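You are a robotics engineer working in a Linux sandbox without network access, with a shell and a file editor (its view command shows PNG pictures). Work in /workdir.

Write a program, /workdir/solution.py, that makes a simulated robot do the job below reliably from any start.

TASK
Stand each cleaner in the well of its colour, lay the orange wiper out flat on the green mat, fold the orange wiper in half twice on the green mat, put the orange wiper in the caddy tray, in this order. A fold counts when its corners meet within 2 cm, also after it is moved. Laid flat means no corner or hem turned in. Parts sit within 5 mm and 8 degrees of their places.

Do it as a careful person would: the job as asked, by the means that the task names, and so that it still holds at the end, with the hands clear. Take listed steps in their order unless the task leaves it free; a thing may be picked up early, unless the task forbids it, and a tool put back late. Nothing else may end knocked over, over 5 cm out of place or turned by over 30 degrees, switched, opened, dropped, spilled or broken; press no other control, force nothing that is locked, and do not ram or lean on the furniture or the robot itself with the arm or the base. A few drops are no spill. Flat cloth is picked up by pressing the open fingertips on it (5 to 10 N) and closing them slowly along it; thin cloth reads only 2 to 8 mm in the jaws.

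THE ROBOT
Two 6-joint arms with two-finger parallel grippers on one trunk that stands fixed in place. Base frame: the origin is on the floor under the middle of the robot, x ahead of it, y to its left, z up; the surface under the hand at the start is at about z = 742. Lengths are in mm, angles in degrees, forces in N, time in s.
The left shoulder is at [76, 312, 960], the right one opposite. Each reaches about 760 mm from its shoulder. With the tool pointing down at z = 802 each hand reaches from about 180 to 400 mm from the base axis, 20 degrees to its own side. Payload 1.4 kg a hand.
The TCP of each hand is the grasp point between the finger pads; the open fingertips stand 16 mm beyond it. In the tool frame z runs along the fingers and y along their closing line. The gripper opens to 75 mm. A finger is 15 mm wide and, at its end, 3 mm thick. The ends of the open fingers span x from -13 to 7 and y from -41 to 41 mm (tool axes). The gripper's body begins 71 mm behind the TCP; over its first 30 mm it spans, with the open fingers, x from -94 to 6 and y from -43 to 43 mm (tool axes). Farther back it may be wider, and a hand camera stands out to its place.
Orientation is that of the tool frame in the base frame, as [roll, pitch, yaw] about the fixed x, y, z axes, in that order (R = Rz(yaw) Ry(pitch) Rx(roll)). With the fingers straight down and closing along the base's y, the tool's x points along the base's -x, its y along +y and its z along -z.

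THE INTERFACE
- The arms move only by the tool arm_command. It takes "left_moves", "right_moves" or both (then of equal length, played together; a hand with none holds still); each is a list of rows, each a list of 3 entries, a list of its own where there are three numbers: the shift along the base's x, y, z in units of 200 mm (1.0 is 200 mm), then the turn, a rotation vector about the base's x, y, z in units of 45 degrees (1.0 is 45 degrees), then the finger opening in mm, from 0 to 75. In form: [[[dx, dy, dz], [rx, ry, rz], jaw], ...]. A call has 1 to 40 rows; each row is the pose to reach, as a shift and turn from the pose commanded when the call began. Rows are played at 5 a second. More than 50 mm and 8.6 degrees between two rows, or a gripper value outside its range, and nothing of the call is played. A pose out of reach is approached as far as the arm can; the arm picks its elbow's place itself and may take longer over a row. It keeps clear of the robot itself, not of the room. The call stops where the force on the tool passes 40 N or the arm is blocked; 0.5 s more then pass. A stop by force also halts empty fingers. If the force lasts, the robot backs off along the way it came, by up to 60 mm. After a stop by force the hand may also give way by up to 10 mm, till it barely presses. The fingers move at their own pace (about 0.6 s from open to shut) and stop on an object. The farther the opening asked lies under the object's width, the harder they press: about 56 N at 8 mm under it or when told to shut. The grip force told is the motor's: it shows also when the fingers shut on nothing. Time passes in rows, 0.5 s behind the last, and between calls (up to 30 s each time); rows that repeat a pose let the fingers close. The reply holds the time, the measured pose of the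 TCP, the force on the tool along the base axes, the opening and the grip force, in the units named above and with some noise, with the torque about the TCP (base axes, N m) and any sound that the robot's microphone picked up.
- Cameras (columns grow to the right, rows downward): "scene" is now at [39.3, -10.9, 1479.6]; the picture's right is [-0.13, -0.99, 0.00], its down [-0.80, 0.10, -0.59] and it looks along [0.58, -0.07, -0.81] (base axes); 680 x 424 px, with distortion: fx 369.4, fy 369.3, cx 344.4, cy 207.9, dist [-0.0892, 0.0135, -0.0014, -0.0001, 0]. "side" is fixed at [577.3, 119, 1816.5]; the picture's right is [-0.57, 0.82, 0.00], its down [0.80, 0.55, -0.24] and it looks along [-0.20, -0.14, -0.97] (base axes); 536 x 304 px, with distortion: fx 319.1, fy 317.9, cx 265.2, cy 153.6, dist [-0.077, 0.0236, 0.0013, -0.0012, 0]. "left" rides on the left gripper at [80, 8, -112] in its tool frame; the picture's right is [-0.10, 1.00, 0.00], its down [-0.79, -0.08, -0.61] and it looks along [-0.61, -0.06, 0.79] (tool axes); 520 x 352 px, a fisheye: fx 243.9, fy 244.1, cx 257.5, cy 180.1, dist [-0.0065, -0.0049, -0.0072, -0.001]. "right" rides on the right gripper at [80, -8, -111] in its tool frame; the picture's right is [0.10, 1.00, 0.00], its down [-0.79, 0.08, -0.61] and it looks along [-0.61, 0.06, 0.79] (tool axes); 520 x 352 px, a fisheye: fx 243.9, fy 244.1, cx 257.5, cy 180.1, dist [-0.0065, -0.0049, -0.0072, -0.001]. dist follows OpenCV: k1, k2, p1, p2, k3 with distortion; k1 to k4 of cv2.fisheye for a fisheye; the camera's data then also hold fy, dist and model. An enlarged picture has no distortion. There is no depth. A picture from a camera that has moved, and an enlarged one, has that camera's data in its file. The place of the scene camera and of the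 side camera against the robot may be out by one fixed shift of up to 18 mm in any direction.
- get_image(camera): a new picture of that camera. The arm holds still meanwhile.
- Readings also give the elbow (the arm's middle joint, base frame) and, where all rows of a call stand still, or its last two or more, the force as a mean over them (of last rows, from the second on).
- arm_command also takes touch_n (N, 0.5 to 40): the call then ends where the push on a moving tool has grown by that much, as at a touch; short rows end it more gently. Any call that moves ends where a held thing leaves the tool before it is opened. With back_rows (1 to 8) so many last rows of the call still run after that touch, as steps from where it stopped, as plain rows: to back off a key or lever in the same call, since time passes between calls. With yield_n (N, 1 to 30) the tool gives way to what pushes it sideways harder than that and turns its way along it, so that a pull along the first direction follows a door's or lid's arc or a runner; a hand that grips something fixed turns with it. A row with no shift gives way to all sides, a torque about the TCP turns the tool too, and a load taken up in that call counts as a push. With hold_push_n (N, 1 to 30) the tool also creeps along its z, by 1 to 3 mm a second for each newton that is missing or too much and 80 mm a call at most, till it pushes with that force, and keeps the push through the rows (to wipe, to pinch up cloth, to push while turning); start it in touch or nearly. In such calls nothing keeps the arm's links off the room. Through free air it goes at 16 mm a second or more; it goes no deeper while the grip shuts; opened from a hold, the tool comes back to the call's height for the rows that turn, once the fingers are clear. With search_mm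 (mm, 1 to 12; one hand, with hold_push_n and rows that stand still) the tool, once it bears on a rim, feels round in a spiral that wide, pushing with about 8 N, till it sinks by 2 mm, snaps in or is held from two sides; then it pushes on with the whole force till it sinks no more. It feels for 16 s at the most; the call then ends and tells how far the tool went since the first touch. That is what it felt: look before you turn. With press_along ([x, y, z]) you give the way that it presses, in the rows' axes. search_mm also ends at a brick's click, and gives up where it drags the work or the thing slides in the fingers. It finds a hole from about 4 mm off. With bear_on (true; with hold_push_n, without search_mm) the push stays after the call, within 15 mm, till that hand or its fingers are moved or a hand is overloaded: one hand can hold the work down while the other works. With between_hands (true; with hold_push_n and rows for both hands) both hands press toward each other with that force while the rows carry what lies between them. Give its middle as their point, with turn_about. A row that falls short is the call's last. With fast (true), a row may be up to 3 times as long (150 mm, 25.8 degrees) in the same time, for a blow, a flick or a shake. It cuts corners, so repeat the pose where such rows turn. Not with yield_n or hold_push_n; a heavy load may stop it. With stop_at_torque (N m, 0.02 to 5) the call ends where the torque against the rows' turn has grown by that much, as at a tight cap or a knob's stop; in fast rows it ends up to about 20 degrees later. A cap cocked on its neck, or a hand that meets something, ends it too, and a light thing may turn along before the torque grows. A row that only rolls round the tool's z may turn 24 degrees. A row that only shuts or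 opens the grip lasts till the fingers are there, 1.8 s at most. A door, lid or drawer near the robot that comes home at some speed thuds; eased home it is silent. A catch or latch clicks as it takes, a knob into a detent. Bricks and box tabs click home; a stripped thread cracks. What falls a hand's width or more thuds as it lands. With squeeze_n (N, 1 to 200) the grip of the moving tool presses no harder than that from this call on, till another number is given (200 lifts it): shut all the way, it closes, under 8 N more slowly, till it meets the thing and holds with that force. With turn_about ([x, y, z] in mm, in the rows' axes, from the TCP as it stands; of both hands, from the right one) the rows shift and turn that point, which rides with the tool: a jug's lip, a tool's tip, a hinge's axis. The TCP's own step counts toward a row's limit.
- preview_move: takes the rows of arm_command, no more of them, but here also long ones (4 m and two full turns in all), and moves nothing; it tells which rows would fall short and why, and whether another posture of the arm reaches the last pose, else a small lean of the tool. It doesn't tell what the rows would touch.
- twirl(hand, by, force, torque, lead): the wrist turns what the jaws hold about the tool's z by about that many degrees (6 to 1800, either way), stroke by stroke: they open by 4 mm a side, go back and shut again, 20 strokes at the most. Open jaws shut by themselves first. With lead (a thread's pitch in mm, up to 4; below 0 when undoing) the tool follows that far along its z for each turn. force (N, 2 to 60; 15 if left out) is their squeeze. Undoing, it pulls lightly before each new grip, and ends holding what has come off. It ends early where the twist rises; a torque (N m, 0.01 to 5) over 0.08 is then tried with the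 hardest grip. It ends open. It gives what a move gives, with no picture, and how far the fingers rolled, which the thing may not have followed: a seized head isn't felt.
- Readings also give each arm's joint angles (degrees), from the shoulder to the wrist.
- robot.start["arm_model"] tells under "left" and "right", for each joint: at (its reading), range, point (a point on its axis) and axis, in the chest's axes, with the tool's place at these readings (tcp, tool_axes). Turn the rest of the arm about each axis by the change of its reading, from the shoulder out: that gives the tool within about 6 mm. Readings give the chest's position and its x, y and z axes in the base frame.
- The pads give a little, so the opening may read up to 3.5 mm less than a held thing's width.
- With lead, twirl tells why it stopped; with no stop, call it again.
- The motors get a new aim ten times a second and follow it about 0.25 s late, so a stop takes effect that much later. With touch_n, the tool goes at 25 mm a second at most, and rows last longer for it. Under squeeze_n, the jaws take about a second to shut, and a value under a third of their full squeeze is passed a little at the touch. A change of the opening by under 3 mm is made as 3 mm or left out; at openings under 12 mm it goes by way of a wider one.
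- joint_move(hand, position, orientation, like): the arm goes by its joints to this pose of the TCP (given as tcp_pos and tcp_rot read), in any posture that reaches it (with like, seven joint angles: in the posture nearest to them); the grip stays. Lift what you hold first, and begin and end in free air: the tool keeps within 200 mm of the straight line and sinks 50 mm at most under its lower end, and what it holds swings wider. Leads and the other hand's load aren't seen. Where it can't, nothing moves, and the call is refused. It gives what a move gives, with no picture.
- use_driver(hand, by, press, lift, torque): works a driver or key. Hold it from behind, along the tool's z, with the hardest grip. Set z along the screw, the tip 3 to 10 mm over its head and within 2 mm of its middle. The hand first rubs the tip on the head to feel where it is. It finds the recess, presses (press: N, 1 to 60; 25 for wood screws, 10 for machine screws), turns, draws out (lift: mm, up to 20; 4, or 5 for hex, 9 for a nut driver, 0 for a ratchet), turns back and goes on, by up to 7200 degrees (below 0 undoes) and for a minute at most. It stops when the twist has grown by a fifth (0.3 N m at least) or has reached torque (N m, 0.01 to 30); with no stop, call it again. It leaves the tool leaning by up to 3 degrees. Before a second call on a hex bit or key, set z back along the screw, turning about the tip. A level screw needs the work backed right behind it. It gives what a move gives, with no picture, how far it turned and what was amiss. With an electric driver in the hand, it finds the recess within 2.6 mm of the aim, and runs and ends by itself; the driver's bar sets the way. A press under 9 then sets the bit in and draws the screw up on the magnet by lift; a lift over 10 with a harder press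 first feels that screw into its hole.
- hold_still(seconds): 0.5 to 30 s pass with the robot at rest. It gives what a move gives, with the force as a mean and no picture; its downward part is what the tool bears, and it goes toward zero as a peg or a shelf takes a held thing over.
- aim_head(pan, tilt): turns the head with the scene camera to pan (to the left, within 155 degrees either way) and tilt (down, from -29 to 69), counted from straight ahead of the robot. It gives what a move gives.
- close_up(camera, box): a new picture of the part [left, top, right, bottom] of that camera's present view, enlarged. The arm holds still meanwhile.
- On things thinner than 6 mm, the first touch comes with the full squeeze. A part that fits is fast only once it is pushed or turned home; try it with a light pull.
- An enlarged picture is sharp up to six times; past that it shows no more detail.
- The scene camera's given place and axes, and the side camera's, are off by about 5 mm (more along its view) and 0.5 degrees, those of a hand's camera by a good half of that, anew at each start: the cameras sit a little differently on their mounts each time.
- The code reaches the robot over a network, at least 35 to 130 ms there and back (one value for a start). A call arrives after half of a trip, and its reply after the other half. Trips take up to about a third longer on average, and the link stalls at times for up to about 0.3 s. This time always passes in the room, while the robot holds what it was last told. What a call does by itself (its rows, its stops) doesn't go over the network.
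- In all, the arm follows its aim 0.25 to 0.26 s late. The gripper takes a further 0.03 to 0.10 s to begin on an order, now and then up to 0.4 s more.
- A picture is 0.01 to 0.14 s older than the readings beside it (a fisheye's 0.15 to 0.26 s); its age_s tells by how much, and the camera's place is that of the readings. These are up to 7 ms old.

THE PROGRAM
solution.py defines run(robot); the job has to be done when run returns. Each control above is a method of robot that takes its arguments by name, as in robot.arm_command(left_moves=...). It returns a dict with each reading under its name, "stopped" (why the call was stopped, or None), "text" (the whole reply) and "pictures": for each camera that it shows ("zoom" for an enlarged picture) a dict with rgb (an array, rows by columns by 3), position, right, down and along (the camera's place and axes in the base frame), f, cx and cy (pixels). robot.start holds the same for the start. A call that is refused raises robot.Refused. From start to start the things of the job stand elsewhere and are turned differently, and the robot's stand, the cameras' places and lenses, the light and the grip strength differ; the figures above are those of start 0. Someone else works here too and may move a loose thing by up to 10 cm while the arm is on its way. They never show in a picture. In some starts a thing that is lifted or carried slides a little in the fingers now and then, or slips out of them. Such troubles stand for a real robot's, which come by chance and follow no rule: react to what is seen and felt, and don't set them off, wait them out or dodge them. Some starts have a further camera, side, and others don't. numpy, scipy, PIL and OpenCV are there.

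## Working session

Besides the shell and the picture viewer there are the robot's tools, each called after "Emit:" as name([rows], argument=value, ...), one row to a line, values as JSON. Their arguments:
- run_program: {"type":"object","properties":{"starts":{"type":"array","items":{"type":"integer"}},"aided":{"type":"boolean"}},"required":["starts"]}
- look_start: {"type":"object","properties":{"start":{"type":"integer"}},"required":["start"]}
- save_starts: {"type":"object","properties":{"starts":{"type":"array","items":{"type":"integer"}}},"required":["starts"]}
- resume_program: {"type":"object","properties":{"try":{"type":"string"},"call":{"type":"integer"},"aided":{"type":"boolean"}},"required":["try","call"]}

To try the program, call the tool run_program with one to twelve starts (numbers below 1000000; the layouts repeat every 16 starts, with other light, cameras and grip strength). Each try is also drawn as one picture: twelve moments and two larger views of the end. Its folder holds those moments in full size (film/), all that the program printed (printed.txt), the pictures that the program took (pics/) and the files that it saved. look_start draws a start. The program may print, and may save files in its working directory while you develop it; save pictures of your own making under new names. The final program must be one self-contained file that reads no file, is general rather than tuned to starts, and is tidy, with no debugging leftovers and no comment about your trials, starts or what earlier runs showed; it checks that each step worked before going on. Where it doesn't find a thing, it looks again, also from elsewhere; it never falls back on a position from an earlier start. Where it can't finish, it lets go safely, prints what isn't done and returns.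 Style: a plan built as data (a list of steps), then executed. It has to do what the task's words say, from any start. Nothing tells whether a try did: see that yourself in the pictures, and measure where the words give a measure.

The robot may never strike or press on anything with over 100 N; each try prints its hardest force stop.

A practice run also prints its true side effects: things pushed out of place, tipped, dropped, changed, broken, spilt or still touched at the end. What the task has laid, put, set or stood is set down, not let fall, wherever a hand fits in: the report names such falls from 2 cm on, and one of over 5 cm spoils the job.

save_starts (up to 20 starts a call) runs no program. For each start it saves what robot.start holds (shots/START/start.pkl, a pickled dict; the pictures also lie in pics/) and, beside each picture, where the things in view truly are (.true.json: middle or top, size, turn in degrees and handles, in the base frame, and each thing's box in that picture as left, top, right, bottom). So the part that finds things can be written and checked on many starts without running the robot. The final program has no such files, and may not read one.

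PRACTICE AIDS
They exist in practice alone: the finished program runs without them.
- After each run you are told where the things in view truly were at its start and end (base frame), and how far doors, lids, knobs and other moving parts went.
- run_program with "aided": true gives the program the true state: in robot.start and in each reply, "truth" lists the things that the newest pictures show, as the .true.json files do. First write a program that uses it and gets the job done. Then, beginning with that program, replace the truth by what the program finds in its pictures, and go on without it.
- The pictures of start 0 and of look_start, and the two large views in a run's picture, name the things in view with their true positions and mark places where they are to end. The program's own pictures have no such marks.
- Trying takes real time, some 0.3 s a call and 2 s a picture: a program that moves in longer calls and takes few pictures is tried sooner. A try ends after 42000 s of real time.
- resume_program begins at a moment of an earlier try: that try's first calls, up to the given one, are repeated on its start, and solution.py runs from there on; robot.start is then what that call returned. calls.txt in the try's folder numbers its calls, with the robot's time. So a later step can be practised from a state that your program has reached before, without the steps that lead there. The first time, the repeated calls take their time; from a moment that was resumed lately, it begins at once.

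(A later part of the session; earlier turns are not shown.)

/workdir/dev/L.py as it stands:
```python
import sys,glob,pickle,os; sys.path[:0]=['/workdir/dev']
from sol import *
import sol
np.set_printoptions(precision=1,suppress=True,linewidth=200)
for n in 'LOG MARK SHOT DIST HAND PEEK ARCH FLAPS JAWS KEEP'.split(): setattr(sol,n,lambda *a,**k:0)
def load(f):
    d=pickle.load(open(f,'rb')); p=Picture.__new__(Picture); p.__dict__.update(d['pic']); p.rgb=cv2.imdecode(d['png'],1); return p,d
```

```bash
cd /workdir; cat src/30_vision.py src/40_bench.py; cat dev/devtools.py dev/setup.py dev/expQ.py dev/expR.py dev/expS.py dev/last.sh
```

```text
# ------------------------------------------------------------------- seeing

# Hue from, hue to, least saturation and least brightness.
COLOURS = {"mat": (80, 185, 0.12, 0.14), "orange": (15, 36, 0.5, 0.14), "red": (-15, 15, 0.6, 0.14),
           "blue": (195, 235, 0.45, 0.14), "green": (105, 160, 0.48, 0.14), "yellow": (35.5, 58, 0.52, 0.26)}


def hsv(rgb):
    shape = rgb.shape
    return cv2.cvtColor(np.float32(rgb).reshape(-1, 1, 3) / 255, cv2.COLOR_RGB2HSV).reshape(shape)


def coloured(rgb, colour):
    low, high, saturation, brightness = COLOURS[colour]
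    hue, sat, value = np.moveaxis(hsv(rgb), -1, 0)
    return (abs(wrap(hue - (low + high) / 2)) < (high - low) / 2) & (sat > saturation) & (value > brightness)


def mask_of(picture, colour):
    smooth = cv2.GaussianBlur(np.float32(picture.rgb), (0, 0), 0.8)
    return ndimage.binary_opening(coloured(smooth, colour))


def largest(mask):
    labels, count = ndimage.label(mask)
    return labels == 1 + np.argmax(np.bincount(labels.ravel(), minlength=count + 2)[1:])


def outline(mask):
    contours = cv2.findContours(np.uint8(mask), cv2.RETR_EXTERNAL, cv2.CHAIN_APPROX_NONE)[0]
    return max(contours, key=len)[:, 0].astype(float) if contours else np.zeros((0, 2))


def mat_border(picture):
    """Pixels on the line between the mat and the bare table."""
    border = outline(largest(mask_of(picture, "mat")))
    if len(border) < 100:
        return border[:0]
    normal = leftward(unit(np.roll(border, -3, axis=0) - np.roll(border, 3, axis=0)))
    across = border[:, None] + normal[:, None] * np.arange(-4, 4.1, 0.25)[:, None]
    rgb = sample(picture.rgb, across)
    grey = rgb.mean(axis=-1)
    dark, light = grey[:, :4].mean(axis=1), grey[:, -4:].mean(axis=1)
    good = (light > dark + 35) & (rgb[:, -1, 2] > 0.72 * light) & picture.inside(border, 5)
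    share = np.clip((grey - dark[:, None]) / np.maximum(light - dark, 1)[:, None], 0, 1)
    return (border + normal * (4.125 - 0.25 * share.sum(axis=1))[:, None])[good]


def mat_misfit(origin, rays, centre, yaw):
    """By what angle, in mrad, each ray misses the border of the mat."""
    place = strike(origin, rays, MAT_Z)
    offset, axis = place - centre, toward(yaw)
    miss = np.maximum(abs(offset @ axis), abs(offset @ leftward(axis))) - MAT_SIZE / 2
    return 1000 * miss / length(at_height(place, MAT_Z) - origin)


def robust_fit(misses, start, scales, prior=lambda x: (), weight=1.0):
    """Least squares in which misses beyond each of the scales in turn count less and less."""
    def residuals(x, scale):
        miss = misses(x)
        return vec(weight * scale * np.sign(miss) * np.sqrt(np.log1p((miss / scale) ** 2)), prior(x))

    for scale in scales:
        start = optimize.least_squares(residuals, start, args=(scale,), x_scale="jac", max_nfev=40).x
    return start


def finger_end(brightness, near):
    """The pixel place of the topmost point of the dark finger that ends near this pixel."""
    grid = near + np.stack(np.meshgrid(np.arange(-22, 22.1, 0.25), np.arange(-20, 32.1, 0.25)), axis=-1)
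    patch = sample(brightness, grid)
    dark = np.percentile(patch, 6)
    finger = largest(patch < dark + 0.35 * (np.percentile(patch, 55) - dark))
    return grid[finger][:12].mean(axis=0)


# ---------------------------------------------------------------- the bench

class Bench:
    """What is known about the things on the table, and safe ways among them."""

    TILTS = [at_height(tilt * toward(way), 0) for tilt in (0, 5, 10, 15, 21, 28, 35, 42, 50, 58, 66, 75, 85)
             for way in np.arange(0, 360, 20 if tilt else 360)]
    SWIVELS = np.outer((-70, -50, -35, -20, -10, 0, 10, 20, 35, 50, 70), UP)
    BENDS = (turn(TILTS)[:, None] @ turn(SWIVELS)).reshape(-1, 3, 3)
    BEND_COST = np.hypot(length(TILTS)[:, None], 1.3 * length(SWIVELS)).ravel()

    # Other people's things, from the middle of the mat: how far ahead and to the left, half the size, and the top.
    NEIGHBOURS = {"test box": (315, 890, (150, 400), 850), "contactor": (315, 960, (170, 400), 925),
                  "test chart": (350, 890, (110, 400), 1400), "shirts": (14, -800, (135, 405), 825)}

    def __init__(self, rig):
        self.rig = rig
        self.mat, self.mat_yaw, self.tray = None, 0.0, None
        self.things = dict(ROBOT_BODY)

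    def on_mat(self, ahead, left):
        axis = toward(self.mat_yaw)
        return self.mat + np.multiply.outer(ahead, axis) + np.multiply.outer(left, leftward(axis))

    def obstacles(self, but=()):
        return [thing for name, thing in self.things.items() if name not in but]

    def cheapest(self, hand, poses, cost, body, walls=(), gap=12.0, after=None):
        """Of an array of poses, the one of least cost and risk that leaves a gap from body to everything, or None.

        The gap has to be there also on the way from the pose before."""
        order, best = np.argsort(cost)[:np.isfinite(cost).sum()], (np.inf, None)
        for part in np.split(order, np.arange(8, len(order), 48)):
            if not len(part) or cost[part[0]] >= best[0]:
                break
            some = Pose(poses.pos[part], poses.rot[part])
            way = [some] if after is None else [between(after, some, share) for share in (0.3, 0.55, 0.8, 1)]
            arm = self.rig.arms[hand]
            clear = np.min([arm.clearance(pose, body, self.obstacles()) for pose in way], axis=0)
            least = np.min([clear, clearance(some, body[body[:, 2] < -35], [TABLE])]
                           + [arm.clearance(some, body, [wall]) for wall in walls], axis=0)
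            total = np.where(least > gap, cost[part] + 1.5 * np.maximum(26 - clear, 0), np.inf)
            if total.min() < best[0]:
                best = total.min(), Pose(*(field[np.argmin(total)] for field in some))
        return best[1]

    def aloft(self, hand, tip, rot, room=9.0, walls=(), opening=20, after=None):
        """A pose with the fingertips at a point, turned from rot, and from the pose before, as little as can be."""
        poses = tip_pose(tip, self.BENDS @ rot)
        cost = self.BEND_COST + 15 * np.maximum(room - self.rig.arms[hand].room(poses), 0)
        if after is not None:
            cost = cost + 0.7 * length(turn_between(after.rot, poses.rot))
        cost[cost > cost.min() + 120] = np.inf
        choice = functools.partial(self.cheapest, hand, poses, cost, gripper_points(opening))
        pose = choice(walls, 12, after) or choice(walls, 4, after) or choice((), 4, after) or choice((), 8)
        if pose is None:
            raise Trouble(f"the {hand} hand has no room at {np.round(tip)}")
        return pose

    def risk(self, arm, poses, body, but):
        """How little room each of an array of poses leaves to the things on the table."""
        return np.maximum(28 - arm.clearance(poses, body, self.obstacles(but)), 0) ** 2

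    def way_up(self, hand, pose, height, body, but):
        """The pose at a height to which a straight way from this pose is the safest, and its risk."""
        arm, rise = self.rig.arms[hand], height - tip_of(pose)[2]
        if rise <= 0:
            return pose, 0.0
        shifts = at_height([back * toward(arm.bearing(pose.pos) + 180 + swerve) for swerve in (0, -45, 45)
                            for back in (0, 30, 60, 100, 140, 190, 240, -40, -80)], rise)
        ways = Pose(pose.pos + shifts[:, None] * np.linspace(0.125, 1, 8)[:, None], pose.rot)
        reached = arm.room(ways).min(axis=1) > min(arm.room(pose), 5) - 1
        if not reached.any():
            return self.aloft(hand, at_height(tip_of(pose), height), pose.rot, 4), 300.0
        risk = (self.risk(arm, Pose(ways.pos[reached], pose.rot), body, but).sum(axis=1)
                + 0.3 * length(shifts[reached, :2]))
        return shifted(pose, shifts[reached][np.argmin(risk)]), risk.min()

    def route(self, hand, goal, load=(), but=()):
        """Waypoints that lead up, across and down to the goal, clear of everything."""
        arm, now = self.rig.arms[hand], self.rig.pose(hand)
        body = np.vstack([gripper_points(60), *load])
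        best = np.inf, None
        for height in range(820, 1011, 20):
            (first, up), (last, down) = (self.way_up(hand, pose, height, body, but) for pose in (now, goal))
            for draw in (0, 35, 70, 115, 170):
                across = arm.swing_to(first, last, draw)
                way = stacked(across[:-1])
                lacks = np.maximum([30 - clearance(way, body, [TABLE]), 5 * (3 - arm.room(way))], 0) ** 2
                risk = 2 * (self.risk(arm, way, body, but).sum() + lacks.sum()) + up + down + height - 820 + draw / 2
                if risk < best[0]:
                    best = risk, [first] + across + [goal]
                if best[0] <= height - 800 + draw / 2:
                    break
            if best[0] <= height - 800:
                break
        return best[1]

    def travel(self, goals, jaws=None):
        """Bring the hands to their goals, one after the other."""
        rig = self.rig
        for hand, goal in goals.items():
            other, things = rig.pose(OTHER[hand]), self.things
            self.things = {**things, **dict(enumerate(rig.arms[OTHER[hand]].limbs(other))),
                           "other hand": Cloud(placed(other, gripper_points(rig.jaw[OTHER[hand]])))}
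            route, self.things = self.route(hand, goal), things
            rig.move({hand: route}, jaws=jaws)

    def park(self, *hands):
        """Raise the hands and draw them aside, out of the scene camera's way."""
        self.travel({hand: Pose(vec(300, 490 * SIDE[hand], 960), tool(0, 0)) for hand in hands})

    def find_mat(self):
        """Turn the head to the mat, find its place and level the scene camera on it."""
        rig = self.rig
        picture = Picture(rig.lenses["scene"])
        for pan in (None, 0, -35, 35):
            if pan is not None:
                rig.call("aim_head", pan=pan, tilt=58)
                picture = rig.look("scene")
            border = mat_border(picture)
            if len(border) > 100:
                break
        else:
            raise Trouble("the green mat is not to be seen")
        rough = np.median(picture.places(border, MAT_Z), axis=0)
        rig.call("aim_head", pan=float(heading(rough + [100, 100])), tilt=58)
        picture = rig.look("scene")
        rays = picture.rays(mat_border(picture))
        centre, _, yaw = cv2.minAreaRect(np.float32(strike(picture.pos, rays, MAT_Z)))

        def misses(x):
            return mat_misfit(picture.pos + UP * x[3], rays @ turn(vec(x[4:], 0)).T, x[:2], x[2])

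        x = robust_fit(misses, vec(centre, wrap(yaw, 90), 0, 0, 0), (20, 1.5), lambda x: vec(x[3] / 30, x[4:] * 3))
        if np.median(abs(misses(x))) > 1.5:
            raise Trouble("the green mat does not have the outline it should")
        self.mat, self.mat_yaw = x[:2], x[2]
        rig.scene_error = Pose(UP * x[3], turn(vec(x[4:], 0)))
        for name, (ahead, left, half, top) in self.NEIGHBOURS.items():
            self.things[name] = Block(self.on_mat(ahead, left), self.mat_yaw, half, TABLE_Z, top)

    def true_arm(self, hand):
        """Find how far a hand lies from its readings, by its camera's views of the mat and of its own fingers."""
        rig, arm, views, brightness = self.rig, self.rig.arms[hand], [], 0
        for swerve, lean, height in ((55, 25, 930), (35, -5, 990), (5, 32, 935), (-10, 0, 930),
                                     (-35, 25, 990), (-60, 0, 950)):
            azimuth = arm.bearing(self.mat) + swerve * SIDE[hand]
            back = min((height - 640) * np.tan(np.radians(lean + 24)) - 90, 160)
            spot = self.mat - back * toward(azimuth)
            spot[0] = np.clip(spot[0], 270 + lean, 450)
            self.travel({hand: self.aloft(hand, at_height(spot, height), tool(azimuth, lean))}, {hand: 75})
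            picture = Picture(rig.call("get_image", camera=hand)["pictures"][hand])
            brightness = np.maximum(brightness, picture.rgb.max(axis=-1))
            border = mat_border(picture)[::3]
            if len(border) > 40:
                views.append((rig.reading(hand), rig.mount(hand, picture), picture.rays(border) @ picture.rot))
        if len(views) < 3:
            raise Trouble(f"the {hand} hand's camera does not show the mat")
        picture.pos, picture.rot = mount = rig.mount(hand, picture)
        ends = np.array([vec(5, side * (rig.width(hand) / 2 + 2.5), 16) for side in (-1, 1)])
        seen = np.array([finger_end(brightness, near) for near in picture.pixels(ends)])
        KEEP('calib_' + hand, dict(views=views, brightness=brightness, picture=picture.__dict__, ends=ends, seen=seen, mat=self.mat, yaw=self.mat_yaw))

        def misses(x):
            arm.errors = Arm.USUAL_ERRORS + x * Arm.ERROR_SPREAD
            cameras = [(arm.camera(read, mount), rays) for read, mount, rays in views]
            return vec(*[mat_misfit(eye.pos, rays @ eye.rot.T, self.mat, self.mat_yaw) for eye, rays in cameras])

        def prior(x):
            errors = x * Arm.ERROR_SPREAD
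            picture.pos, picture.rot = mount.pos + errors[14:], turn(errors[11:14]) @ mount.rot
            return vec(x, (picture.pixels(ends) - seen).ravel() / 0.7)

        x = robust_fit(misses, np.zeros(len(Arm.ERROR_SPREAD)), (60, 15, 4), prior, weight=1 / 12)
        LOG(hand, len(views), 'errors', x, np.median(abs(misses(x))))
        if np.median(abs(misses(x))) > 4:
            raise Trouble(f"the {hand} hand's pictures do not agree with its readings")
        self.park(hand)


# ================================================================ DEV ONLY
import pickle as _pickle, time as _time, os as _os
from PIL import Image as _Image
np.set_printoptions(precision=1, suppress=True, linewidth=200)
_DEV = dict(n=0, rig=None, t0=_time.time(), pics=0)
def LOG(*a):
    rig = _DEV['rig']
    with open('dev.log', 'a') as f:
        print(f"[{_DEV['n']} t{rig.state['t']:.0f}]" if rig else '', *[round(float(x), 1) if isinstance(x, (float, np.floating)) else x for x in a], file=f)
def TRUTH(name):
    return _DEV.setdefault('truth', {}).get(name)
def CLOTH(tag=''):
    t = TRUTH('orange wiper')
    if t: LOG(tag, 'CLOTH', np.array(t['own_corners']).astype(int).tolist(), 'top', t['top_z'], 'open', str(t['lies_open']))
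    return t
def HAND(h, tag=''):
    rig = _DEV['rig']; s = rig.state
    LOG(tag, h, 'tip', rig.tip(h), 'az', heading(-leftward(rig.pose(h).rot[:2, 1])), 'lean', np.degrees(np.arcsin(-rig.pose(h).rot[2, 0])), 'F', s[h + '_ft_force'], 'w', s[h + '_width'], s[h + '_gripper_force'])
def SHOT(pic, tag, marks=(), lines=(), extra=None):
    _os.makedirs('my', exist_ok=True); _DEV['pics'] += 1
    name = f"my/{_DEV['pics']:03d}_{tag}"
    im = np.ascontiguousarray(pic.rgb.copy())
    for l in lines:
        cv2.polylines(im, [np.int32(pic.pixels(l).round())], False, (0, 255, 255), 1)
    for m in marks:
        cv2.drawMarker(im, tuple(int(v) for v in pic.pixels(np.asarray(m, float)).round()), (0, 0, 255), cv2.MARKER_CROSS, 9, 1)
    _Image.fromarray(im).save(name + '.jpg', quality=88)
    rig = _DEV['rig']
    _pickle.dump(dict(pic={k: v for k, v in pic.__dict__.items() if k != 'rgb'}, png=cv2.imencode('.png', pic.rgb)[1], truth=dict(_DEV.get('truth', {})), n=_DEV['n'],
                      poses={h: tuple(rig.pose(h)) for h in HANDS}, widths={h: rig.width(h) for h in HANDS}, extra=_plain(extra)), open(name + '.pkl', 'wb'))
def TAG(t): _DEV['tag'] = t
def TC(bench): return np.array(TRUTH('orange wiper')['own_corners']) + vec(bench.mat - TRUTH('green mat')['top'][:2], 0)
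def DIST(tag, bench):
    t = TRUTH('orange wiper')
    if not t: return
    c = TC(bench); LOG(tag, 'C', c.round().astype(int).tolist(), 'd', [int(length(c[i] - c[j])) for i, j in ((0, 1), (1, 2), (2, 3), (3, 0), (0, 2), (1, 3))], 'top', t['top_z'], 'open', str(t['lies_open']))
def SEEN(w, picture, shape):
    tag = _DEV.pop('tag', 'look')
    SHOT(picture, tag, marks=TC(w.bench) if TRUTH('orange wiper') else [], extra=dict(border=shape.points, mat=w.bench.mat, yaw=w.bench.mat_yaw))
    DIST(f'== {tag} {shape.share:.3f}', w.bench)
def PEEK(w, tag, hand): SHOT(w.rig.look(hand), tag); DIST(tag, w.bench); HAND(hand)
def ARCH(w, tag, a, u):
    SHOT(w.rig.look('right'), tag, extra=dict(a=a, u=u)); HAND('right', tag)
    if TRUTH('orange wiper'): LOG('   rel', ((TC(w.bench) - w.rig.tip('right')) @ np.array([vec(u, 0), vec(leftward(u), 0), UP]).T).round().astype(int).tolist(), 'top', _DEV['top'])
def FLAPS(w, a, u):
    if TRUTH('orange wiper'): _DEV['top'] = (TC(w.bench)[:, :2] - a) @ leftward(u) > 0; LOG('flaps', (TC(w.bench)[:, :2] - a) @ leftward(u))
def EDGE(): return 3 + 3 * (START % 2)
def LIMIT(w):
    if w.rig.state['t'] > _DEV.get('limit', 1e9): raise RuntimeError('time limit')
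def _plain(x):
    if isinstance(x, dict): return {k: _plain(v) for k, v in x.items()}
    if isinstance(x, (list, tuple)): return [_plain(v) for v in x]
    if isinstance(x, Picture): return _plain(x.__dict__)
    return x
def KEEP(name, data): _pickle.dump(_plain(data), open(name + '.pkl', 'wb'))
START = int(_os.getcwd().split('start')[-1].split('_')[0]) if 'start' in _os.getcwd() else 0
_call = Rig.call
def _devcall(self, control, **k):
    _DEV['rig'] = self
    for t in self.state.get('truth', []): _DEV.setdefault('truth', {})[t['name']] = t
    r = _call(self, control, **k); _DEV['n'] += 1
    for t in r.get('truth', []): _DEV.setdefault('truth', {})[t['name']] = t
    if r.get('stopped'): LOG('  stop:', r['stopped'][:150])
    known = ('t:', 'left_', 'right_', 'left joints allow', 'right joints allow', 'chest', 'head pan', 'taken', 'stopped', 'stops so far')
    odd = [l for l in r['text'].split('\n') if l and not l.startswith(known) and 'it has an f' not in l]
    if odd: LOG('  text:', ' | '.join(odd)[:300])
    return r
Rig.call = _devcall
def MARK(spots):
    import glob
    f = sorted(glob.glob('my/*.pkl'))[-1]; d = _pickle.load(open(f, 'rb')); d['extra']['spots'] = [np.array(s) for s in spots]; _pickle.dump(d, open(f, 'wb'))
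def ERR(bench, cleaner, rod):
    t = TRUTH(cleaner.name); m = TRUTH('green mat')
    if not (t and m and rod): return ''
    return f"err {rod.top + rod.axis * cleaner.height / 2 - t['centre'] - vec(bench.mat - m['top'][:2], 0)} tilt {t['tilt']}"
def DEPTH(): return 44
def JAWS(w, tag):
    DIST(tag, w.bench); LOG('   tips', [w.rig.tip(h) for h in HANDS], [w.rig.width(h) for h in HANDS])
    if _DEV.get('jaws'): SHOT(w.rig.look_at('right', w.rig.tip('right') + 80 * np.vstack([np.eye(3), -np.eye(3)])), 'j' + tag)
def ALONG(shape=None):
    if shape: _DEV['along'] = 48 if START % 2 and shape.share > .8 else 32
    return _DEV['along']
_play = Rig.play
def _devplay(self, tracks, jaws=None, **options):
    bench = _DEV.get('bench')
    if bench:
        for h, track in tracks.items():
            c = min((self.arms[h].clearance(q, gripper_points(self.jaw[h]), [t]), k, tip_of(q).round().tolist()) for q in map(self.arms[h].true, track[::-2]) for k, t in bench.things.items() if 'shoulder' not in k)
            if c[0] < 14: LOG('  near', h, *c)
    return _play(self, tracks, jaws, **options)
Rig.play = _devplay

def furnish(bench):
    for name, (ahead, left, half, top) in bench.NEIGHBOURS.items(): bench.things[name] = Block(bench.on_mat(ahead, left), 0, half, TABLE_Z, top)
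    for c in CLEANERS: bench.things['seat ' + c.name] = Post(bench.on_mat(64, 327 + c.seat), c.radius, 744 + c.height)
    bench.things.pop('caddy', None); bench.tray = bench.on_mat(-66, 325), 0
    for name, (ahead, left, half, top) in Caddy.PARTS.items(): bench.things[name] = Block(bench.on_mat(64 + ahead, 327 + left), 0, half, TABLE_Z, top)

def setup(robot):
    rig = Rig(robot); bench = Bench(rig); w = Wiper(bench)
    if 'green mat' not in _DEV.get('truth', {}):
        for t in robot.start.get('truth', []): _DEV.setdefault('truth', {})[t['name']] = t
    bench.park(*HANDS); bench.find_mat(); LOG('mat', bench.mat, bench.mat_yaw, rig.scene_error.pos, TRUTH('green mat')['top'])
    d = bench.mat - TRUTH('green mat')['top'][:2]
    furnish(bench)
    for n in ('contact cleaner can', 'alcohol bottle', 'swab tube', 'grease pen'):
        t = TRUTH(n)
        if t: bench.things[n] = Post(vec(t['centre'][:2]) + d, t['size'][0] / 2, t['foot_top_z'][1])
    for h in HANDS: bench.true_arm(h)
    save(rig, bench)
    return rig, bench, w

def save(rig, bench):
    _pickle.dump(dict(errors={h: rig.arms[h].errors for h in HANDS}, scene=tuple(rig.scene_error), mat=bench.mat, yaw=bench.mat_yaw, things={k: (type(v).__name__, tuple(v)) for k, v in bench.things.items()}, truth=_DEV['truth']), open('state.pkl', 'wb'))

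def restore(robot, folder):
    for cam in ('scene', 'left', 'right'):
        r = robot.get_image(camera=cam); robot.start.setdefault('pictures', {})[cam] = r['pictures'][cam]
        robot.start.update({k: v for k, v in r.items() if k != 'pictures'})
    rig = Rig(robot); bench = Bench(rig); w = Wiper(bench); s = _pickle.load(open(folder + '/state.pkl', 'rb'))
    for h in HANDS: rig.arms[h].errors = s['errors'][h]
    rig.scene_error = Pose(*s['scene']); bench.mat, bench.mat_yaw = s['mat'], s['yaw']; _DEV['truth'] = s['truth']; _DEV['rig'] = rig
    bench.things = {k: globals()[n](*v) for k, (n, v) in s['things'].items()}; furnish(bench)
    return rig, bench, w

def run(robot):
    try: run2(robot)
    except Trouble as e:
        LOG('TROUBLE', e)
        for h in HANDS: HAND(h, 'end')
    except Exception:
        import traceback; LOG('CRASH', traceback.format_exc()); print('CRASH')

def stagger(bench, way):
    c = TC(bench)[:, :2] @ way; return c[~_DEV['top']].mean() - c[_DEV['top']].mean()

def inspect(w, ahead, tag):
    rig, bench = w.rig, w.bench; TAG(tag); shape = w.outline(); q = shape.quad(ahead); way = leftward(unit(q[1] - q[2]))
    LOG('sides', length(q - np.roll(q, -1, 0)), 'stagger', stagger(bench, way)); more = dict(q=q, top=_DEV['top'], off=bench.mat - TRUTH('green mat')['top'][:2])
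    SHOT(rig.look_at('scene', at_height(q + .25 * (q - shape.middle), 745)), tag + '_scene', extra=more)
    for k in ((0, 3) if ahead == w.FIRST else (0,)):
        SHOT(rig.look_at('scene', at_height(q[k] + 45 * toward(np.arange(4) * 90), 745)), tag + f'_zoom{k}', extra=more)
    if ahead == w.SECOND:
        spot, az = q[0], heading(way) + 45
        bench.travel({'right': bench.aloft('right', at_height(spot + 35 * toward(az), MAT_Z + 40), tool(az, 45))}, {'right': 75}); rig.wait(.5)
        SHOT(rig.look_at('right', at_height(spot + 50 * toward(np.arange(4) * 90), 750)), tag + '_hand', extra=more); HAND('right'); bench.park('right')
    return shape, q, way

def true_flat(w):
    w.is_flat(); c = TC(w.bench)[:, :2]
    return TRUTH('orange wiper')['lies_open'] >= .97 and length(c - np.roll(c, 1, 0)).min() > 272 and length(c - np.roll(c, 2, 0)).min() > 390

def attempt(w, f):
    try: f(); return True
    except Trouble as e:
        LOG('TROUBLE', e); TAG('trouble')
        for h in HANDS: HAND(h, 'trouble')
        SHOT(w.rig.look('scene'), 'trouble'); w.let_go(); return False

def cloth(bench, until):
    w = Folder(bench); rig = w.rig
    while rig.state['t'] < until:
        good = 0
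        while rig.state['t'] < until:
            attempt(w, w.spread)
            if true_flat(w): LOG('FLAT'); break
            good += TRUTH('orange wiper')['lies_open'] >= .95
            if good >= 3: LOG('NEARLY FLAT'); break
        else: return
        if not attempt(w, w.fold_once): continue
        if not .42 < inspect(w, w.FIRST, 'half')[0].share < .58: continue
        if not attempt(w, w.fold_again): continue
        if not attempt(w, lambda: inspect(w, w.SECOND, 'quarter')): continue
        if rig.state['t'] > until - 220:
            attempt(w, w.stow); SHOT(rig.look_at('scene', at_height(bench.on_mat(-66, 325) + 130 * toward(np.arange(4) * 90), 750)), 'tray', extra=dict(mat=bench.mat)); DIST('tray', bench); return

def run2(robot):
    rig = Rig(robot); bench = Bench(rig); caddy = Caddy(bench)
    bench.park(*HANDS); bench.find_mat(); LOG('mat', bench.mat, bench.mat_yaw, rig.scene_error.pos, TRUTH('green mat')['top'])
    caddy.survey()
    for h in HANDS: bench.true_arm(h)
    save(rig, bench)
    for _ in range(4):
        try: caddy.fill()
        except Trouble as e:
            LOG('TROUBLE', e); SHOT(rig.look('scene'), 'trouble')
            for h in HANDS: HAND(h, 'trouble'); SHOT(rig.look(h), 'trouble')
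            bench.park(*HANDS)
        if caddy.is_full() or caddy.seated == set(caddy.rods): break
    LOG('SEATED', [c.colour for c in caddy.seated], 'row', caddy.row.middle - vec(bench.mat, 0), caddy.row.yaw)
    save(rig, bench); cloth(bench, rig.state['t'] + 700)

def run2(robot):
    rig, bench, _ = restore(robot, '/workdir/runs/050_start%d' % START); w = Folder(bench); _DEV['jaws'] = 1; _DEV['bench'] = bench
    m = w.outline().middle; w.last_held = [m + [100, 130], m + [100, -130]]
    for _ in range(2): attempt(w, w.spread)
    w.is_flat()

def true_flat(w):
    w.is_flat(); c = TC(w.bench)[:, :2]
    return TRUTH('orange wiper')['lies_open'] >= .96 and length(c - np.roll(c, 1, 0)).min() > 272 and length(c - np.roll(c, 2, 0)).min() > 390

def run2(robot):
    rig, bench, _ = setup(robot); w = Folder(bench); until = rig.state['t'] + 520
    while rig.state['t'] < until:
        attempt(w, w.spread)
        if true_flat(w):
            LOG('FLAT')
            if attempt(w, w.fold_once): inspect(w, w.FIRST, 'half')
#!/bin/bash
cd /workdir; R=$(ls -d runs/* | tail -1); echo $R; cut -c1-150 $R/dev.log | grep -v "flaps\|== look"; rm -f v/m.png; python mont.py v/m.png ${1:-4} ${2:-0.6} $(ls $R/my/*.jpg | grep -v "${3:-look}")
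```

```bash
cd /workdir; ls -d runs/055*; for d in runs/055_start*; do grep -H "== half\|flaps\|^\[.*mat \[" $d/dev.log | cut -c10-230; done; cat /tmp/dry/k.py; cat dev/fake.py; cat dev/top.py
```

```text
runs/055_start48
runs/055_start49
runs/055_start50
runs/055_start51
runs/055_start52
runs/055_start53
runs/055_start54
runs/055_start56
runs/055_start57
runs/055_start59
runs/055_start61
runs/055_start62
start48/dev.log:[4 t6] mat [ 412.1 -151.1] -0.1 [-0.  -0.  -3.9] [410.0, -145.0, 742.0]
start48/dev.log:[197 t484] flaps [ 137.6  144.3 -145.4 -134.9]
start48/dev.log:[216 t534] == half 0.459 C [[226, -120, 763], [488, -223, 748], [507, -233, 745], [234, -120, 743]] d [281, 21, 295, 21, 303, 274] top 763.0 open 0.48
start49/dev.log:[4 t5] mat [ 359.6 -245.3] -0.2 [0.  0.  5.3] [360.0, -245.0, 742.0]
start50/dev.log:[4 t5] mat [ 402.5 -257.2] -0.2 [ -0.   -0.  -13.4] [410.0, -245.0, 742.0]
start51/dev.log:[4 t5] mat [ 356.9 -196. ] -0.0 [-0.  -0.  -6.9] [360.0, -195.0, 742.0]
start51/dev.log:[142 t330] flaps [-138.9  146.5  143.7 -141.3]
start51/dev.log:[162 t379] == half 0.484 C [[224, -182, 743], [230, -161, 745], [501, -278, 745], [505, -279, 743]] d [21, 295, 4, 297, 293, 299] top 758.0 open 0.5
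start52/dev.log:[4 t5] mat [ 363.5 -196.6] 0.1 [ -0.   -0.  -11.9] [360.0, -195.0, 742.0]
start53/dev.log:[4 t5] mat [ 408.4 -150.9] -0.4 [-0.  -0.  -3.8] [410.0, -145.0, 742.0]
start54/dev.log:[4 t7] mat [ 358.  -142.6] 0.6 [0.  0.  1.1] [360.0, -145.0, 742.0]
start54/dev.log:[132 t282] flaps [ 146.6  141.4 -150.6 -148.5]
start54/dev.log:[149 t326] == half 0.495 C [[512, -232, 747], [232, -146, 754], [219, -142, 743], [497, -242, 743]] d [292, 17, 295, 18, 306, 282] top 756.0 open 0.51
start54/dev.log:[223 t501] flaps [ 137.9  140.7 -145.7 -150.6]
start54/dev.log:[240 t541] == half 0.512 C [[517, -226, 748], [243, -146, 756], [216, -142, 743], [490, -250, 746]] d [285, 30, 294, 36, 312, 268] top 757.0 open 0.53
start56/dev.log:[4 t5] mat [ 367.  -100.9] 0.2 [-0.  -0.  -4.3] [360.0, -95.0, 742.0]
start56/dev.log:[100 t218] flaps [ 144.7  147.4 -145.9 -149.1]
start56/dev.log:[118 t262] == half 0.497 C [[224, -145, 751], [510, -230, 746], [492, -251, 743], [217, -140, 743]] d [298, 27, 296, 11, 288, 306] top 759.0 open 0.51
start57/dev.log:[4 t5] mat [ 416.2 -204.3] -0.1 [0.  0.  1.7] [410.0, -195.0, 742.0]
start57/dev.log:[185 t405] flaps [ 138.3  142.1 -139.6 -146.3]
start57/dev.log:[207 t448] == half 0.486 C [[232, -152, 762], [504, -236, 745], [510, -238, 743], [232, -158, 745]] d [285, 6, 289, 18, 291, 282] top 762.0 open 0.5
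start59/dev.log:[4 t7] mat [366.2 -43.8] 0.4 [-0.  -0.  -1.8] [360.0, -45.0, 742.0]
start59/dev.log:[182 t396] flaps [ 142.  -149.2 -140.1  137.3]
start59/dev.log:[202 t439] == half 0.495 C [[230, -125, 745], [228, -125, 743], [511, -215, 743], [499, -202, 747]] d [2, 296, 18, 279, 295, 281] top 756.0 open 0.51
start61/dev.log:[4 t5] mat [ 362.4 -197.5] 0.3 [-0.  -0.  -1.2] [360.0, -195.0, 742.0]
start61/dev.log:[133 t264] flaps [ 147.1  146.2 -148.  -146. ]
start61/dev.log:[152 t315] == half 0.481 C [[228, -191, 744], [495, -276, 745], [508, -283, 743], [229, -190, 743]] d [280, 14, 294, 1, 294, 279] top 754.0 open 0.5
start62/dev.log:[4 t6] mat [ 415.3 -101.7] 0.4 [-0.  -0.  -3.5] [410.0, -95.0, 742.0]
start62/dev.log:[112 t228] flaps [-145.8 -136.5  143.3  139.6]
start62/dev.log:[130 t269] == half 0.498 C [[508, -236, 743], [230, -148, 743], [226, -147, 746], [509, -229, 762]] d [291, 5, 295, 20, 295, 291] top 762.0 open 0.51
start62/dev.log:[228 t494] flaps [ 140.1  146.2 -148.2 -148.5]
import sys,time; sys.path[:0]=['/workdir','/workdir/dev']
import solution as S, numpy as np, os
from fake import Fake
from solution import *
if os.path.exists('dev.log'): os.remove('dev.log')
for n in 'MARK SHOT DIST HAND PEEK ARCH FLAPS JAWS'.split(): setattr(S,n,lambda *a,**k:0)
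if os.environ.get('V'): S.JAWS=lambda w,tag:print('      ',tag,*[f"{h[0]} {w.rig.tip(h).round()} az {azimuth_of(w.rig.pose(h)):.0f} dir {np.degrees(np.arcsin(w.rig.pose(h).rot[:2,2])).round()}" for h in HANDS]); S.PEEK=lambda w,tag,h:S.JAWS(w,tag)
S.Folder.bare_strip=lambda self,hem,along:(hem,9)
S.REGRIP=22; S.stagger=lambda *a:20; S._DEV['top']=0; S._DEV['truth']={'green mat':{'top':[0,0,0]}}
for st,mat in ((8,(360,-95)),(2,(410,-245)),(1,(360,-245)),(11,(360,-45)),(14,(410,-95)),(5,(410,-145))):
    r=Fake(st); rig=Rig(r); bench=Bench(rig); bench.mat=vec(mat); S._DEV['rig']=rig; furnish(bench)
    P={h:rig.pose(h) for h in HANDS}; J={h:75 for h in HANDS}; worst=[99,99,99,99,0]; where=['']*5
    def check(h,p,R,j):
        P[h]=rig.arms[h].true(Pose(p,R)); J[h]=j; room=rig.arms[h].room(P[h]); c=rig.arms[h].clearance(P[h],gripper_points(j),bench.obstacles())
        g=KDTree(placed(P[OTHER[h]],gripper_points(J[OTHER[h]]))).query(placed(P[h],gripper_points(j)))[0].min()
        l=rig.arms[h].clearance(P[h],gripper_points(j),rig.arms[OTHER[h]].limbs(P[OTHER[h]]))
        for k,v in enumerate([room,c,g,l,-np.degrees(np.arccos(-P[h].rot[2,2]))]):
            if v<worst[k]: worst[k]=v; where[k]=f'{h[0]}{tip_of(P[h]).astype(int)}' if v<(3,12,3,3,-50)[k] else ''
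    r.check=check
    def arm_command(_f=r.arm_command,**k):
        if 'left_moves' in k and 'right_moves' in k:
            r.check=None; p0={h:rig.reading(h) for h in HANDS}; out=_f(**k); r.check=check
            for rows in zip(k['left_moves'],k['right_moves']):
                for h,(d,t,j) in zip(HANDS,rows): P[h]=rig.arms[h].true(Pose(p0[h].pos+200*vec(d),turn(45*vec(t))@p0[h].rot)); J[h]=j
                for h,(d,t,j) in zip(HANDS,rows): check(h,p0[h].pos+200*vec(d),turn(45*vec(t))@p0[h].rot,j)
            return out
        return _f(**k)
    r.arm_command=arm_command
    def poly(pts):
        pts=np.array(pts,float); return Outline(np.vstack([np.linspace(a,b,int(length(b-a)/2),endpoint=False) for a,b in zip(pts,np.roll(pts,-1,0))]))
    def rect(c,yaw,a,b): return poly([c+i*a*toward(yaw)+j*b*toward(yaw+90) for i,j in ((-1,-1),(1,-1),(1,1),(-1,1))])
    sp=Spreader(bench); w=Folder(bench); y=mat[1]
    slim=rect(sp.target(),0,146,110); flat=rect(sp.target(),0,146,146); half=rect(vec(384,np.clip(-135,y-70,y+58)),72,73,146); quarter=rect(vec(400,52+np.clip(-105,y-100,y+68))-62*toward(30),30,73,73)
    bench.park(*HANDS); print(mat)
    for name,shape,f in (('drag',quarter,lambda:sp.drag(quarter)),('lay',flat,lambda:(setattr(sp,'last_held',[flat.middle+[-140,140],flat.middle+[-140,-140]]),sp.lay(sp.pair(flat)))),('lay2',flat,lambda:(setattr(sp,'last_held',[flat.middle+[140,140],flat.middle+[140,-140]]),sp.lay(sp.pair(flat)))),('lay3',slim,lambda:sp.lay(sp.pair(slim))),('fold1',flat,w.fold_once),('sq1',half,lambda:inspect(w,w.FIRST,'')),('fold2',half,w.fold_again),('sq2',quarter,lambda:inspect(w,w.SECOND,'')),('stow',quarter,w.stow)):
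        if len(sys.argv)>1 and name not in sys.argv: continue
        S.Wiper.outline=lambda self:shape; worst[:]=[99,99,99,99,0]; t=time.time(); t0=r.s['t']
        try: f()
        except Trouble as e: print(e); bench.park(*HANDS)
        print('  ',name,round(r.s['t']-t0),f's cpu {time.time()-t:.0f} room/clear/gap/limb/tilt',np.round(worst).astype(int),*where)
"""kinematic dry run of solution.py with a fake robot (no vision)"""
import sys,pickle,numpy as np,os
from scipy.spatial.transform import Rotation as Rt
class Fake:
    class Refused(Exception): pass
    def __init__(s,start): 
        s.start=pickle.load(open(f'/workdir/shots/{start}/start.pkl','rb')); s.s={k:v for k,v in s.start.items() if k!='pictures'}; s.check=None
    def arm_command(s,**k):
        for h in ('left','right'):
            rows=k.get(h+'_moves')
            if not rows: continue
            p0=np.array(s.s[h+'_tcp_pos']); R0=Rt.from_euler('xyz',s.s[h+'_tcp_rot'],degrees=True); p,R=p0,R0
            for d,r,j in rows:
                pn=p0+200*np.array(d); Rn=Rt.from_rotvec(45*np.array(r),degrees=True)*R0
                if np.linalg.norm(pn-p)>50 or np.degrees((Rn*R.inv()).magnitude())>8.6: raise s.Refused('step')
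                p,R=pn,Rn
                if s.check: s.check(h,p,R.as_matrix(),j)
            s.s[h+'_tcp_pos']=list(p); s.s[h+'_tcp_rot']=list(R.as_euler('xyz',degrees=True)); s.s[h+'_width']=max(j,3)
        s.s['t']+=.5+len(rows or k.get('left_moves'))/5
        return dict(s.s,stopped=None,text='')
    def __getattr__(s,n): return lambda **k: dict(s.s,stopped=None,text='',pictures=dict(s.start['pictures'],zoom=s.start['pictures']['scene']))
"""top.py RUN tagregex minopen maxopen cols px [starts] : rectified top views"""
import re
from L import *
from PIL import Image
def grid(T,cols,out='/workdir/v/m.png'):
    h=max(t.shape[0] for t in T); w=max(t.shape[1] for t in T); T=[np.pad(t,((0,h-t.shape[0]),(0,w-t.shape[1]),(0,0))) for t in T]; T+=[T[0]*0]*(-len(T)%cols)
    Image.fromarray(np.vstack([np.hstack(T[i:i+cols]) for i in range(0,len(T),cols)])).save(out)
def files(run,tag,starts=()):
    return [f for d in sorted(glob.glob(f'/workdir/runs/{run}_*'),key=lambda f:int(f.split('start')[1])) if not starts or d.split('start')[1] in starts for f in sorted(glob.glob(d+'/my/*.pkl')) if re.fullmatch(tag,f.split('/')[-1][4:-4])]
def name(f): return f.split('start')[1].split('/')[0]+'/'+f.split('/')[-1][:-4].lstrip('0')
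def topview(f,px,half=185):
    p,d=load(f); e=d['extra']; t=d['truth']['orange wiper']; c=np.array(t['own_corners'])+vec(e['mat']-d['truth']['green mat']['top'][:2],0); mid=(e['border'].max(0)+e['border'].min(0))/2
    s=np.linspace(half,-half,px); G=mid+np.stack(np.meshgrid(s,s,indexing='ij'),-1); im=sample(p.rgb,p.pixels(at_height(G,745.))); im=np.ascontiguousarray(np.uint8(np.clip(im*235/np.percentile(im[px//3:2*px//3,px//3:2*px//3,0],95),0,255)))
    P=lambda xy:tuple(np.int32((half-(xy-mid))[::-1]/2/half*px))
    for k,q in enumerate(c):
        a=P(p.places(p.pixels(q),745.)); cv2.circle(im,a,2,(0,0,255),-1); cv2.putText(im,f'{k}:{q[2]-743:.0f}',(int(np.clip(a[0]-10+(18 if a[0]<px/2 else -22),0,px-30)),a[1]+(26 if a[1]<px/2 else -18)),0,.36,(0,0,160))
    for q in e.get('spots',[]): cv2.drawMarker(im,P(q),(255,255,255),0,7)
    cv2.putText(im,f"{name(f)} {100*t['lies_open']:.0f}",(2,10),0,.38,(255,255,0)); return im
if __name__=='__main__':
    a=sys.argv; F=[f for f in files(a[1],a[2],a[7:]) if float(a[3])<=load(f)[1]['truth']['orange wiper']['lies_open']<=float(a[4])]
    grid([topview(f,int(a[6])) for f in F],int(a[5])); print(len(F))
```

```bash
cd /workdir; for s in 62:269 61:315 59:439 56:262 57:448; do echo $s; awk -v t=${s#*:} '{print}' runs/055_start${s%:*}/calls.txt | grep -n "close_up" | awk -v t=${s#*:} '{print}' | grep -E " (${s#*:}|$((${s#*:}-1))|$((${s#*:}+1)))\." | cut -c1-90; done; head -3 runs/055_start62/calls.txt | cut -c1-200; cat dev/expN.py | head -80
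```

```text
62:269
130:130 268.9 s close_up
131:131 269.1 s close_up
132:132 269.3 s close_up
133:133 269.4 s close_up
134:134 269.6 s close_up
61:315
152:152 314.9 s close_up
153:153 315.1 s close_up
154:154 315.1 s close_up
155:155 315.2 s close_up
156:156 315.3 s close_up
59:439
202:202 438.6 s close_up
203:203 438.8 s close_up
204:204 439.0 s close_up
205:205 439.1 s close_up
206:206 439.2 s close_up
56:262
118:118 262.2 s close_up
119:119 262.4 s close_up
120:120 262.5 s close_up
121:121 262.6 s close_up
122:122 262.8 s close_up
57:448
207:207 448.3 s close_up
208:208 448.5 s close_up
209:209 448.6 s close_up
210:210 448.7 s close_up
211:211 448.8 s close_up
1 2.2 s arm_command
2 5.3 s arm_command
3 6.5 s aim_head

def TC(bench): return np.array(TRUTH('orange wiper')['own_corners']) + vec(bench.mat - TRUTH('green mat')['top'][:2], 0)
def DIST(tag, bench):
    c = TC(bench); LOG(tag, 'C', c.round().astype(int).tolist(), 'd', [int(length(c[i] - c[j])) for i, j in ((0, 1), (1, 2), (2, 3), (3, 0), (0, 2), (1, 3))], 'top', TRUTH('orange wiper')['top_z'])

def quad(shape):
    """corners anticlockwise: near right, far right, far left, near left"""
    yaw = wrap(cv2.minAreaRect(np.float32(shape.points))[2], 90)
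    normals = toward(yaw + vec(180, 270, 0, 90)); out = shape.points @ normals.T
    side = np.argmax(out - out.max(axis=0), axis=1); lines = []
    for k in range(4):
        p = shape.points[side == k]; t = p @ leftward(normals[k]); p = p[abs(t - (t.max() + t.min()) / 2) < 0.42 * np.ptp(t)]
        vx, vy, x, y = cv2.fitLine(np.float32(p), cv2.DIST_L1, 0, .01, .01).ravel(); n = vec(-vy, vx); lines.append((n, n @ vec(x, y)))
    return np.array([np.linalg.solve([lines[k][0], lines[(k + 1) % 4][0]], [lines[k][1], lines[(k + 1) % 4][1]]) for k in range(4)])



def lead(w, legs, step=30):
    """legs: list of {hand: (tip, wished rot)}"""
    rig = w.rig; routes = {h: [] for h in legs[0]}
    last = {h: Pose(rig.tip(h), rig.pose(h).rot) for h in routes}
    for leg in legs:
        leg = {h: Pose(*p) for h, p in leg.items()}
        count = 1 + int(max(max(length(leg[h].pos - last[h].pos) / 70, length(turn_between(last[h].rot, leg[h].rot)) / 20) for h in leg))
        for share in np.arange(1, count + 1) / count:
            now = {h: between(last[h], leg[h], share) for h in leg}; limbs = []
            walls = walls_between({h: p.pos for h, p in now.items()})
            for h in sorted(now, key=lambda h: -now[h].pos[0]):
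                routes[h].append(w.bench.aloft(h, now[h].pos, now[h].rot, walls=walls[h] + limbs, opening=4, after=(routes[h] or [rig.pose(h)])[-1]))
                limbs = rig.arms[h].limbs(routes[h][-1])
        last = leg
    rig.move(routes, step)

def peek(w, hand, tag='mid'):
    rig, bench = w.rig, w.bench
    SHOT(rig.look(hand), tag); DIST(tag, bench)

def hang_and_lay(w, middle, way, tilt=35, low=14, early=0, first=None, gap=None, flap=125):
    rig, bench = w.rig, w.bench; tips = {h: rig.tip(h)[:2] for h in HANDS}; mid = (tips['left'] + tips['right']) / 2
    if gap: tips = {h: mid + gap / 2 * unit(tips[h] - mid) for h in HANDS}
    swivel = wrap(heading(way) + 90 - heading(tips['left'] - tips['right']) - 30, 180) + 30; LOG('swivel', swivel)
    def spun(share): return {h: (turn(share * swivel * UP) @ vec(tips[h] - mid, 0))[:2] for h in tips}
    ends = {h: middle + p for h, p in spun(1).items()}; first = first or {h: rig.pose(h).rot for h in ends}; rots = {h: turn(swivel * UP) @ first[h] for h in ends}
    def rot(h, t): return turn(vec(t * leftward(way), 0)) @ rots[h]
    def leg(back, z, t): return {h: (at_height(ends[h] - back * way, MAT_Z + z), rot(h, t)) for h in ends}
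    lead(w, [{h: (at_height(tips[h], MAT_Z + z), first[h]) for h in ends} for z in (70, 160)], 22)
    for h in ends: HAND(h, 'lifted')
    lead(w, [{h: (at_height(mid + k * (middle - 195 * way - mid) + spun(k)[h], MAT_Z + 160), turn(vec(k * early * leftward(way), 0)) @ turn(k * swivel * UP) @ first[h]) for h in ends} for k in (.25, .5, .75, 1)] + [leg(195, flap + 14, early)], 24); peek(w, list(ends)[-1], 'hang')
    lead(w, [leg(145, flap - 16, max(early, 0.2 * tilt)), leg(90, flap - 60, max(early, .6 * tilt)), leg(35, low + 8, tilt), leg(0, low, tilt)], 22); peek(w, list(ends)[-1], 'end')
    for h in ends: HAND(h, 'end')
    rig.stand(dict.fromkeys(ends, [15, 30]))
    lead(w, [{h: (at_height(ends[h] + 25 * way, MAT_Z + 60), rig.pose(h).rot) for h in ends}], 25)
    bench.park(*ends)

def on_corner(spot, azimuth, lean, opening):
    rot = tool(azimuth, lean)
    return Stance(Pose(at_height(spot, MAT_Z + 2) - rot @ vec(6, 0, 16), rot), opening, np.zeros(3))


def run2(robot):
    rig, bench, w = restore(robot, FOLDER)
    for along, kind, edge, lean, force, opening in TRIALS:
        shape = w.outline('half'); q = quad(shape); v = unit(q[2] - q[3]); u = leftward(v)
        b = (q[2] + q[3]) / 2 + along * v; p = shape.points - b; p = p[(abs(p @ v) < 30) & (abs(p @ u) < 30)]; k, c = np.polyfit(p @ v, p @ u, 1); b = b + c * u; v = unit(v + k * u); u = leftward(v)
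        if kind == 'w': st = on_corner(b - edge * u, heading(-u), lean, opening)
        else: st = Stance(tip_pose(at_height(b + (opening / 2 - edge) * u, MAT_Z + 3), turn(vec(-lean * v, 0)) @ tool(heading(v), 0)), opening, vec(-opening / 2 * u, 0))
        c0 = TC(bench)
        bench.travel({'left': shifted(st.pose, 26 * UP)}, {'left': opening}); rig.settle({'left': shifted(st.pose, 11 * UP)}, 1.2)
        rig.stand({'left': [opening] * 8}, hold_push_n=max(force, 4), press_along=[0, 0, -1]); d0 = rig.tip('left') - tip_of(st.pose)
        jaws = vec(np.linspace(opening, 7, 7), 0, 0, 0)
        stop = rig.play({'left': [shifted(rig.reading('left'), st.shift * (1 - j / opening)) for j in jaws]}, {'left': jaws}, hold_push_n=force, press_along=[0, 0, -1])
        if stop: rig.stand({'left': [0] * 4}, hold_push_n=force, press_along=[0, 0, -1])
        d1 = rig.tip('left') - tip_of(st.pose) - st.shift; low = rig.pose('left')
        rig.try_move({'left': shifted(low, 40 * UP)}, step=15); c1 = None
        SHOT(rig.look_at('left', rig.tip('left') + at_height(vec(-60, 60)[:, None] * v, vec(-40, 20))), 'up'); rig.look('scene'); c1 = TC(bench); m = c1 - c0
        LOG('TRIAL', along, kind, edge, lean, force, 'down', vec(-d0[:2] @ u, d0[:2] @ v, d0[2]), 'shut', vec(-d1[:2] @ u, d1[:2] @ v, d1[2]), 'w', rig.width('left'), 'B', (m[1] - m[0])[:2] @ v, 'T', (m[2] - m[3])[:2] @ v, 'retract', (m[2] - m[1])[:2] @ u, (m[3] - m[0])[:2] @ u)
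        rig.move({'left': shifted(low, 6 * UP)}, step=15)
        rig.stand({'left': vec([0] * 4, np.linspace(8, opening, 6))}, hold_push_n=3, press_along=[0, 0, -1]); rig.move({'left': shifted(rig.pose('left'), 30 * UP)}); bench.park('left')
    DIST('end', bench)
```

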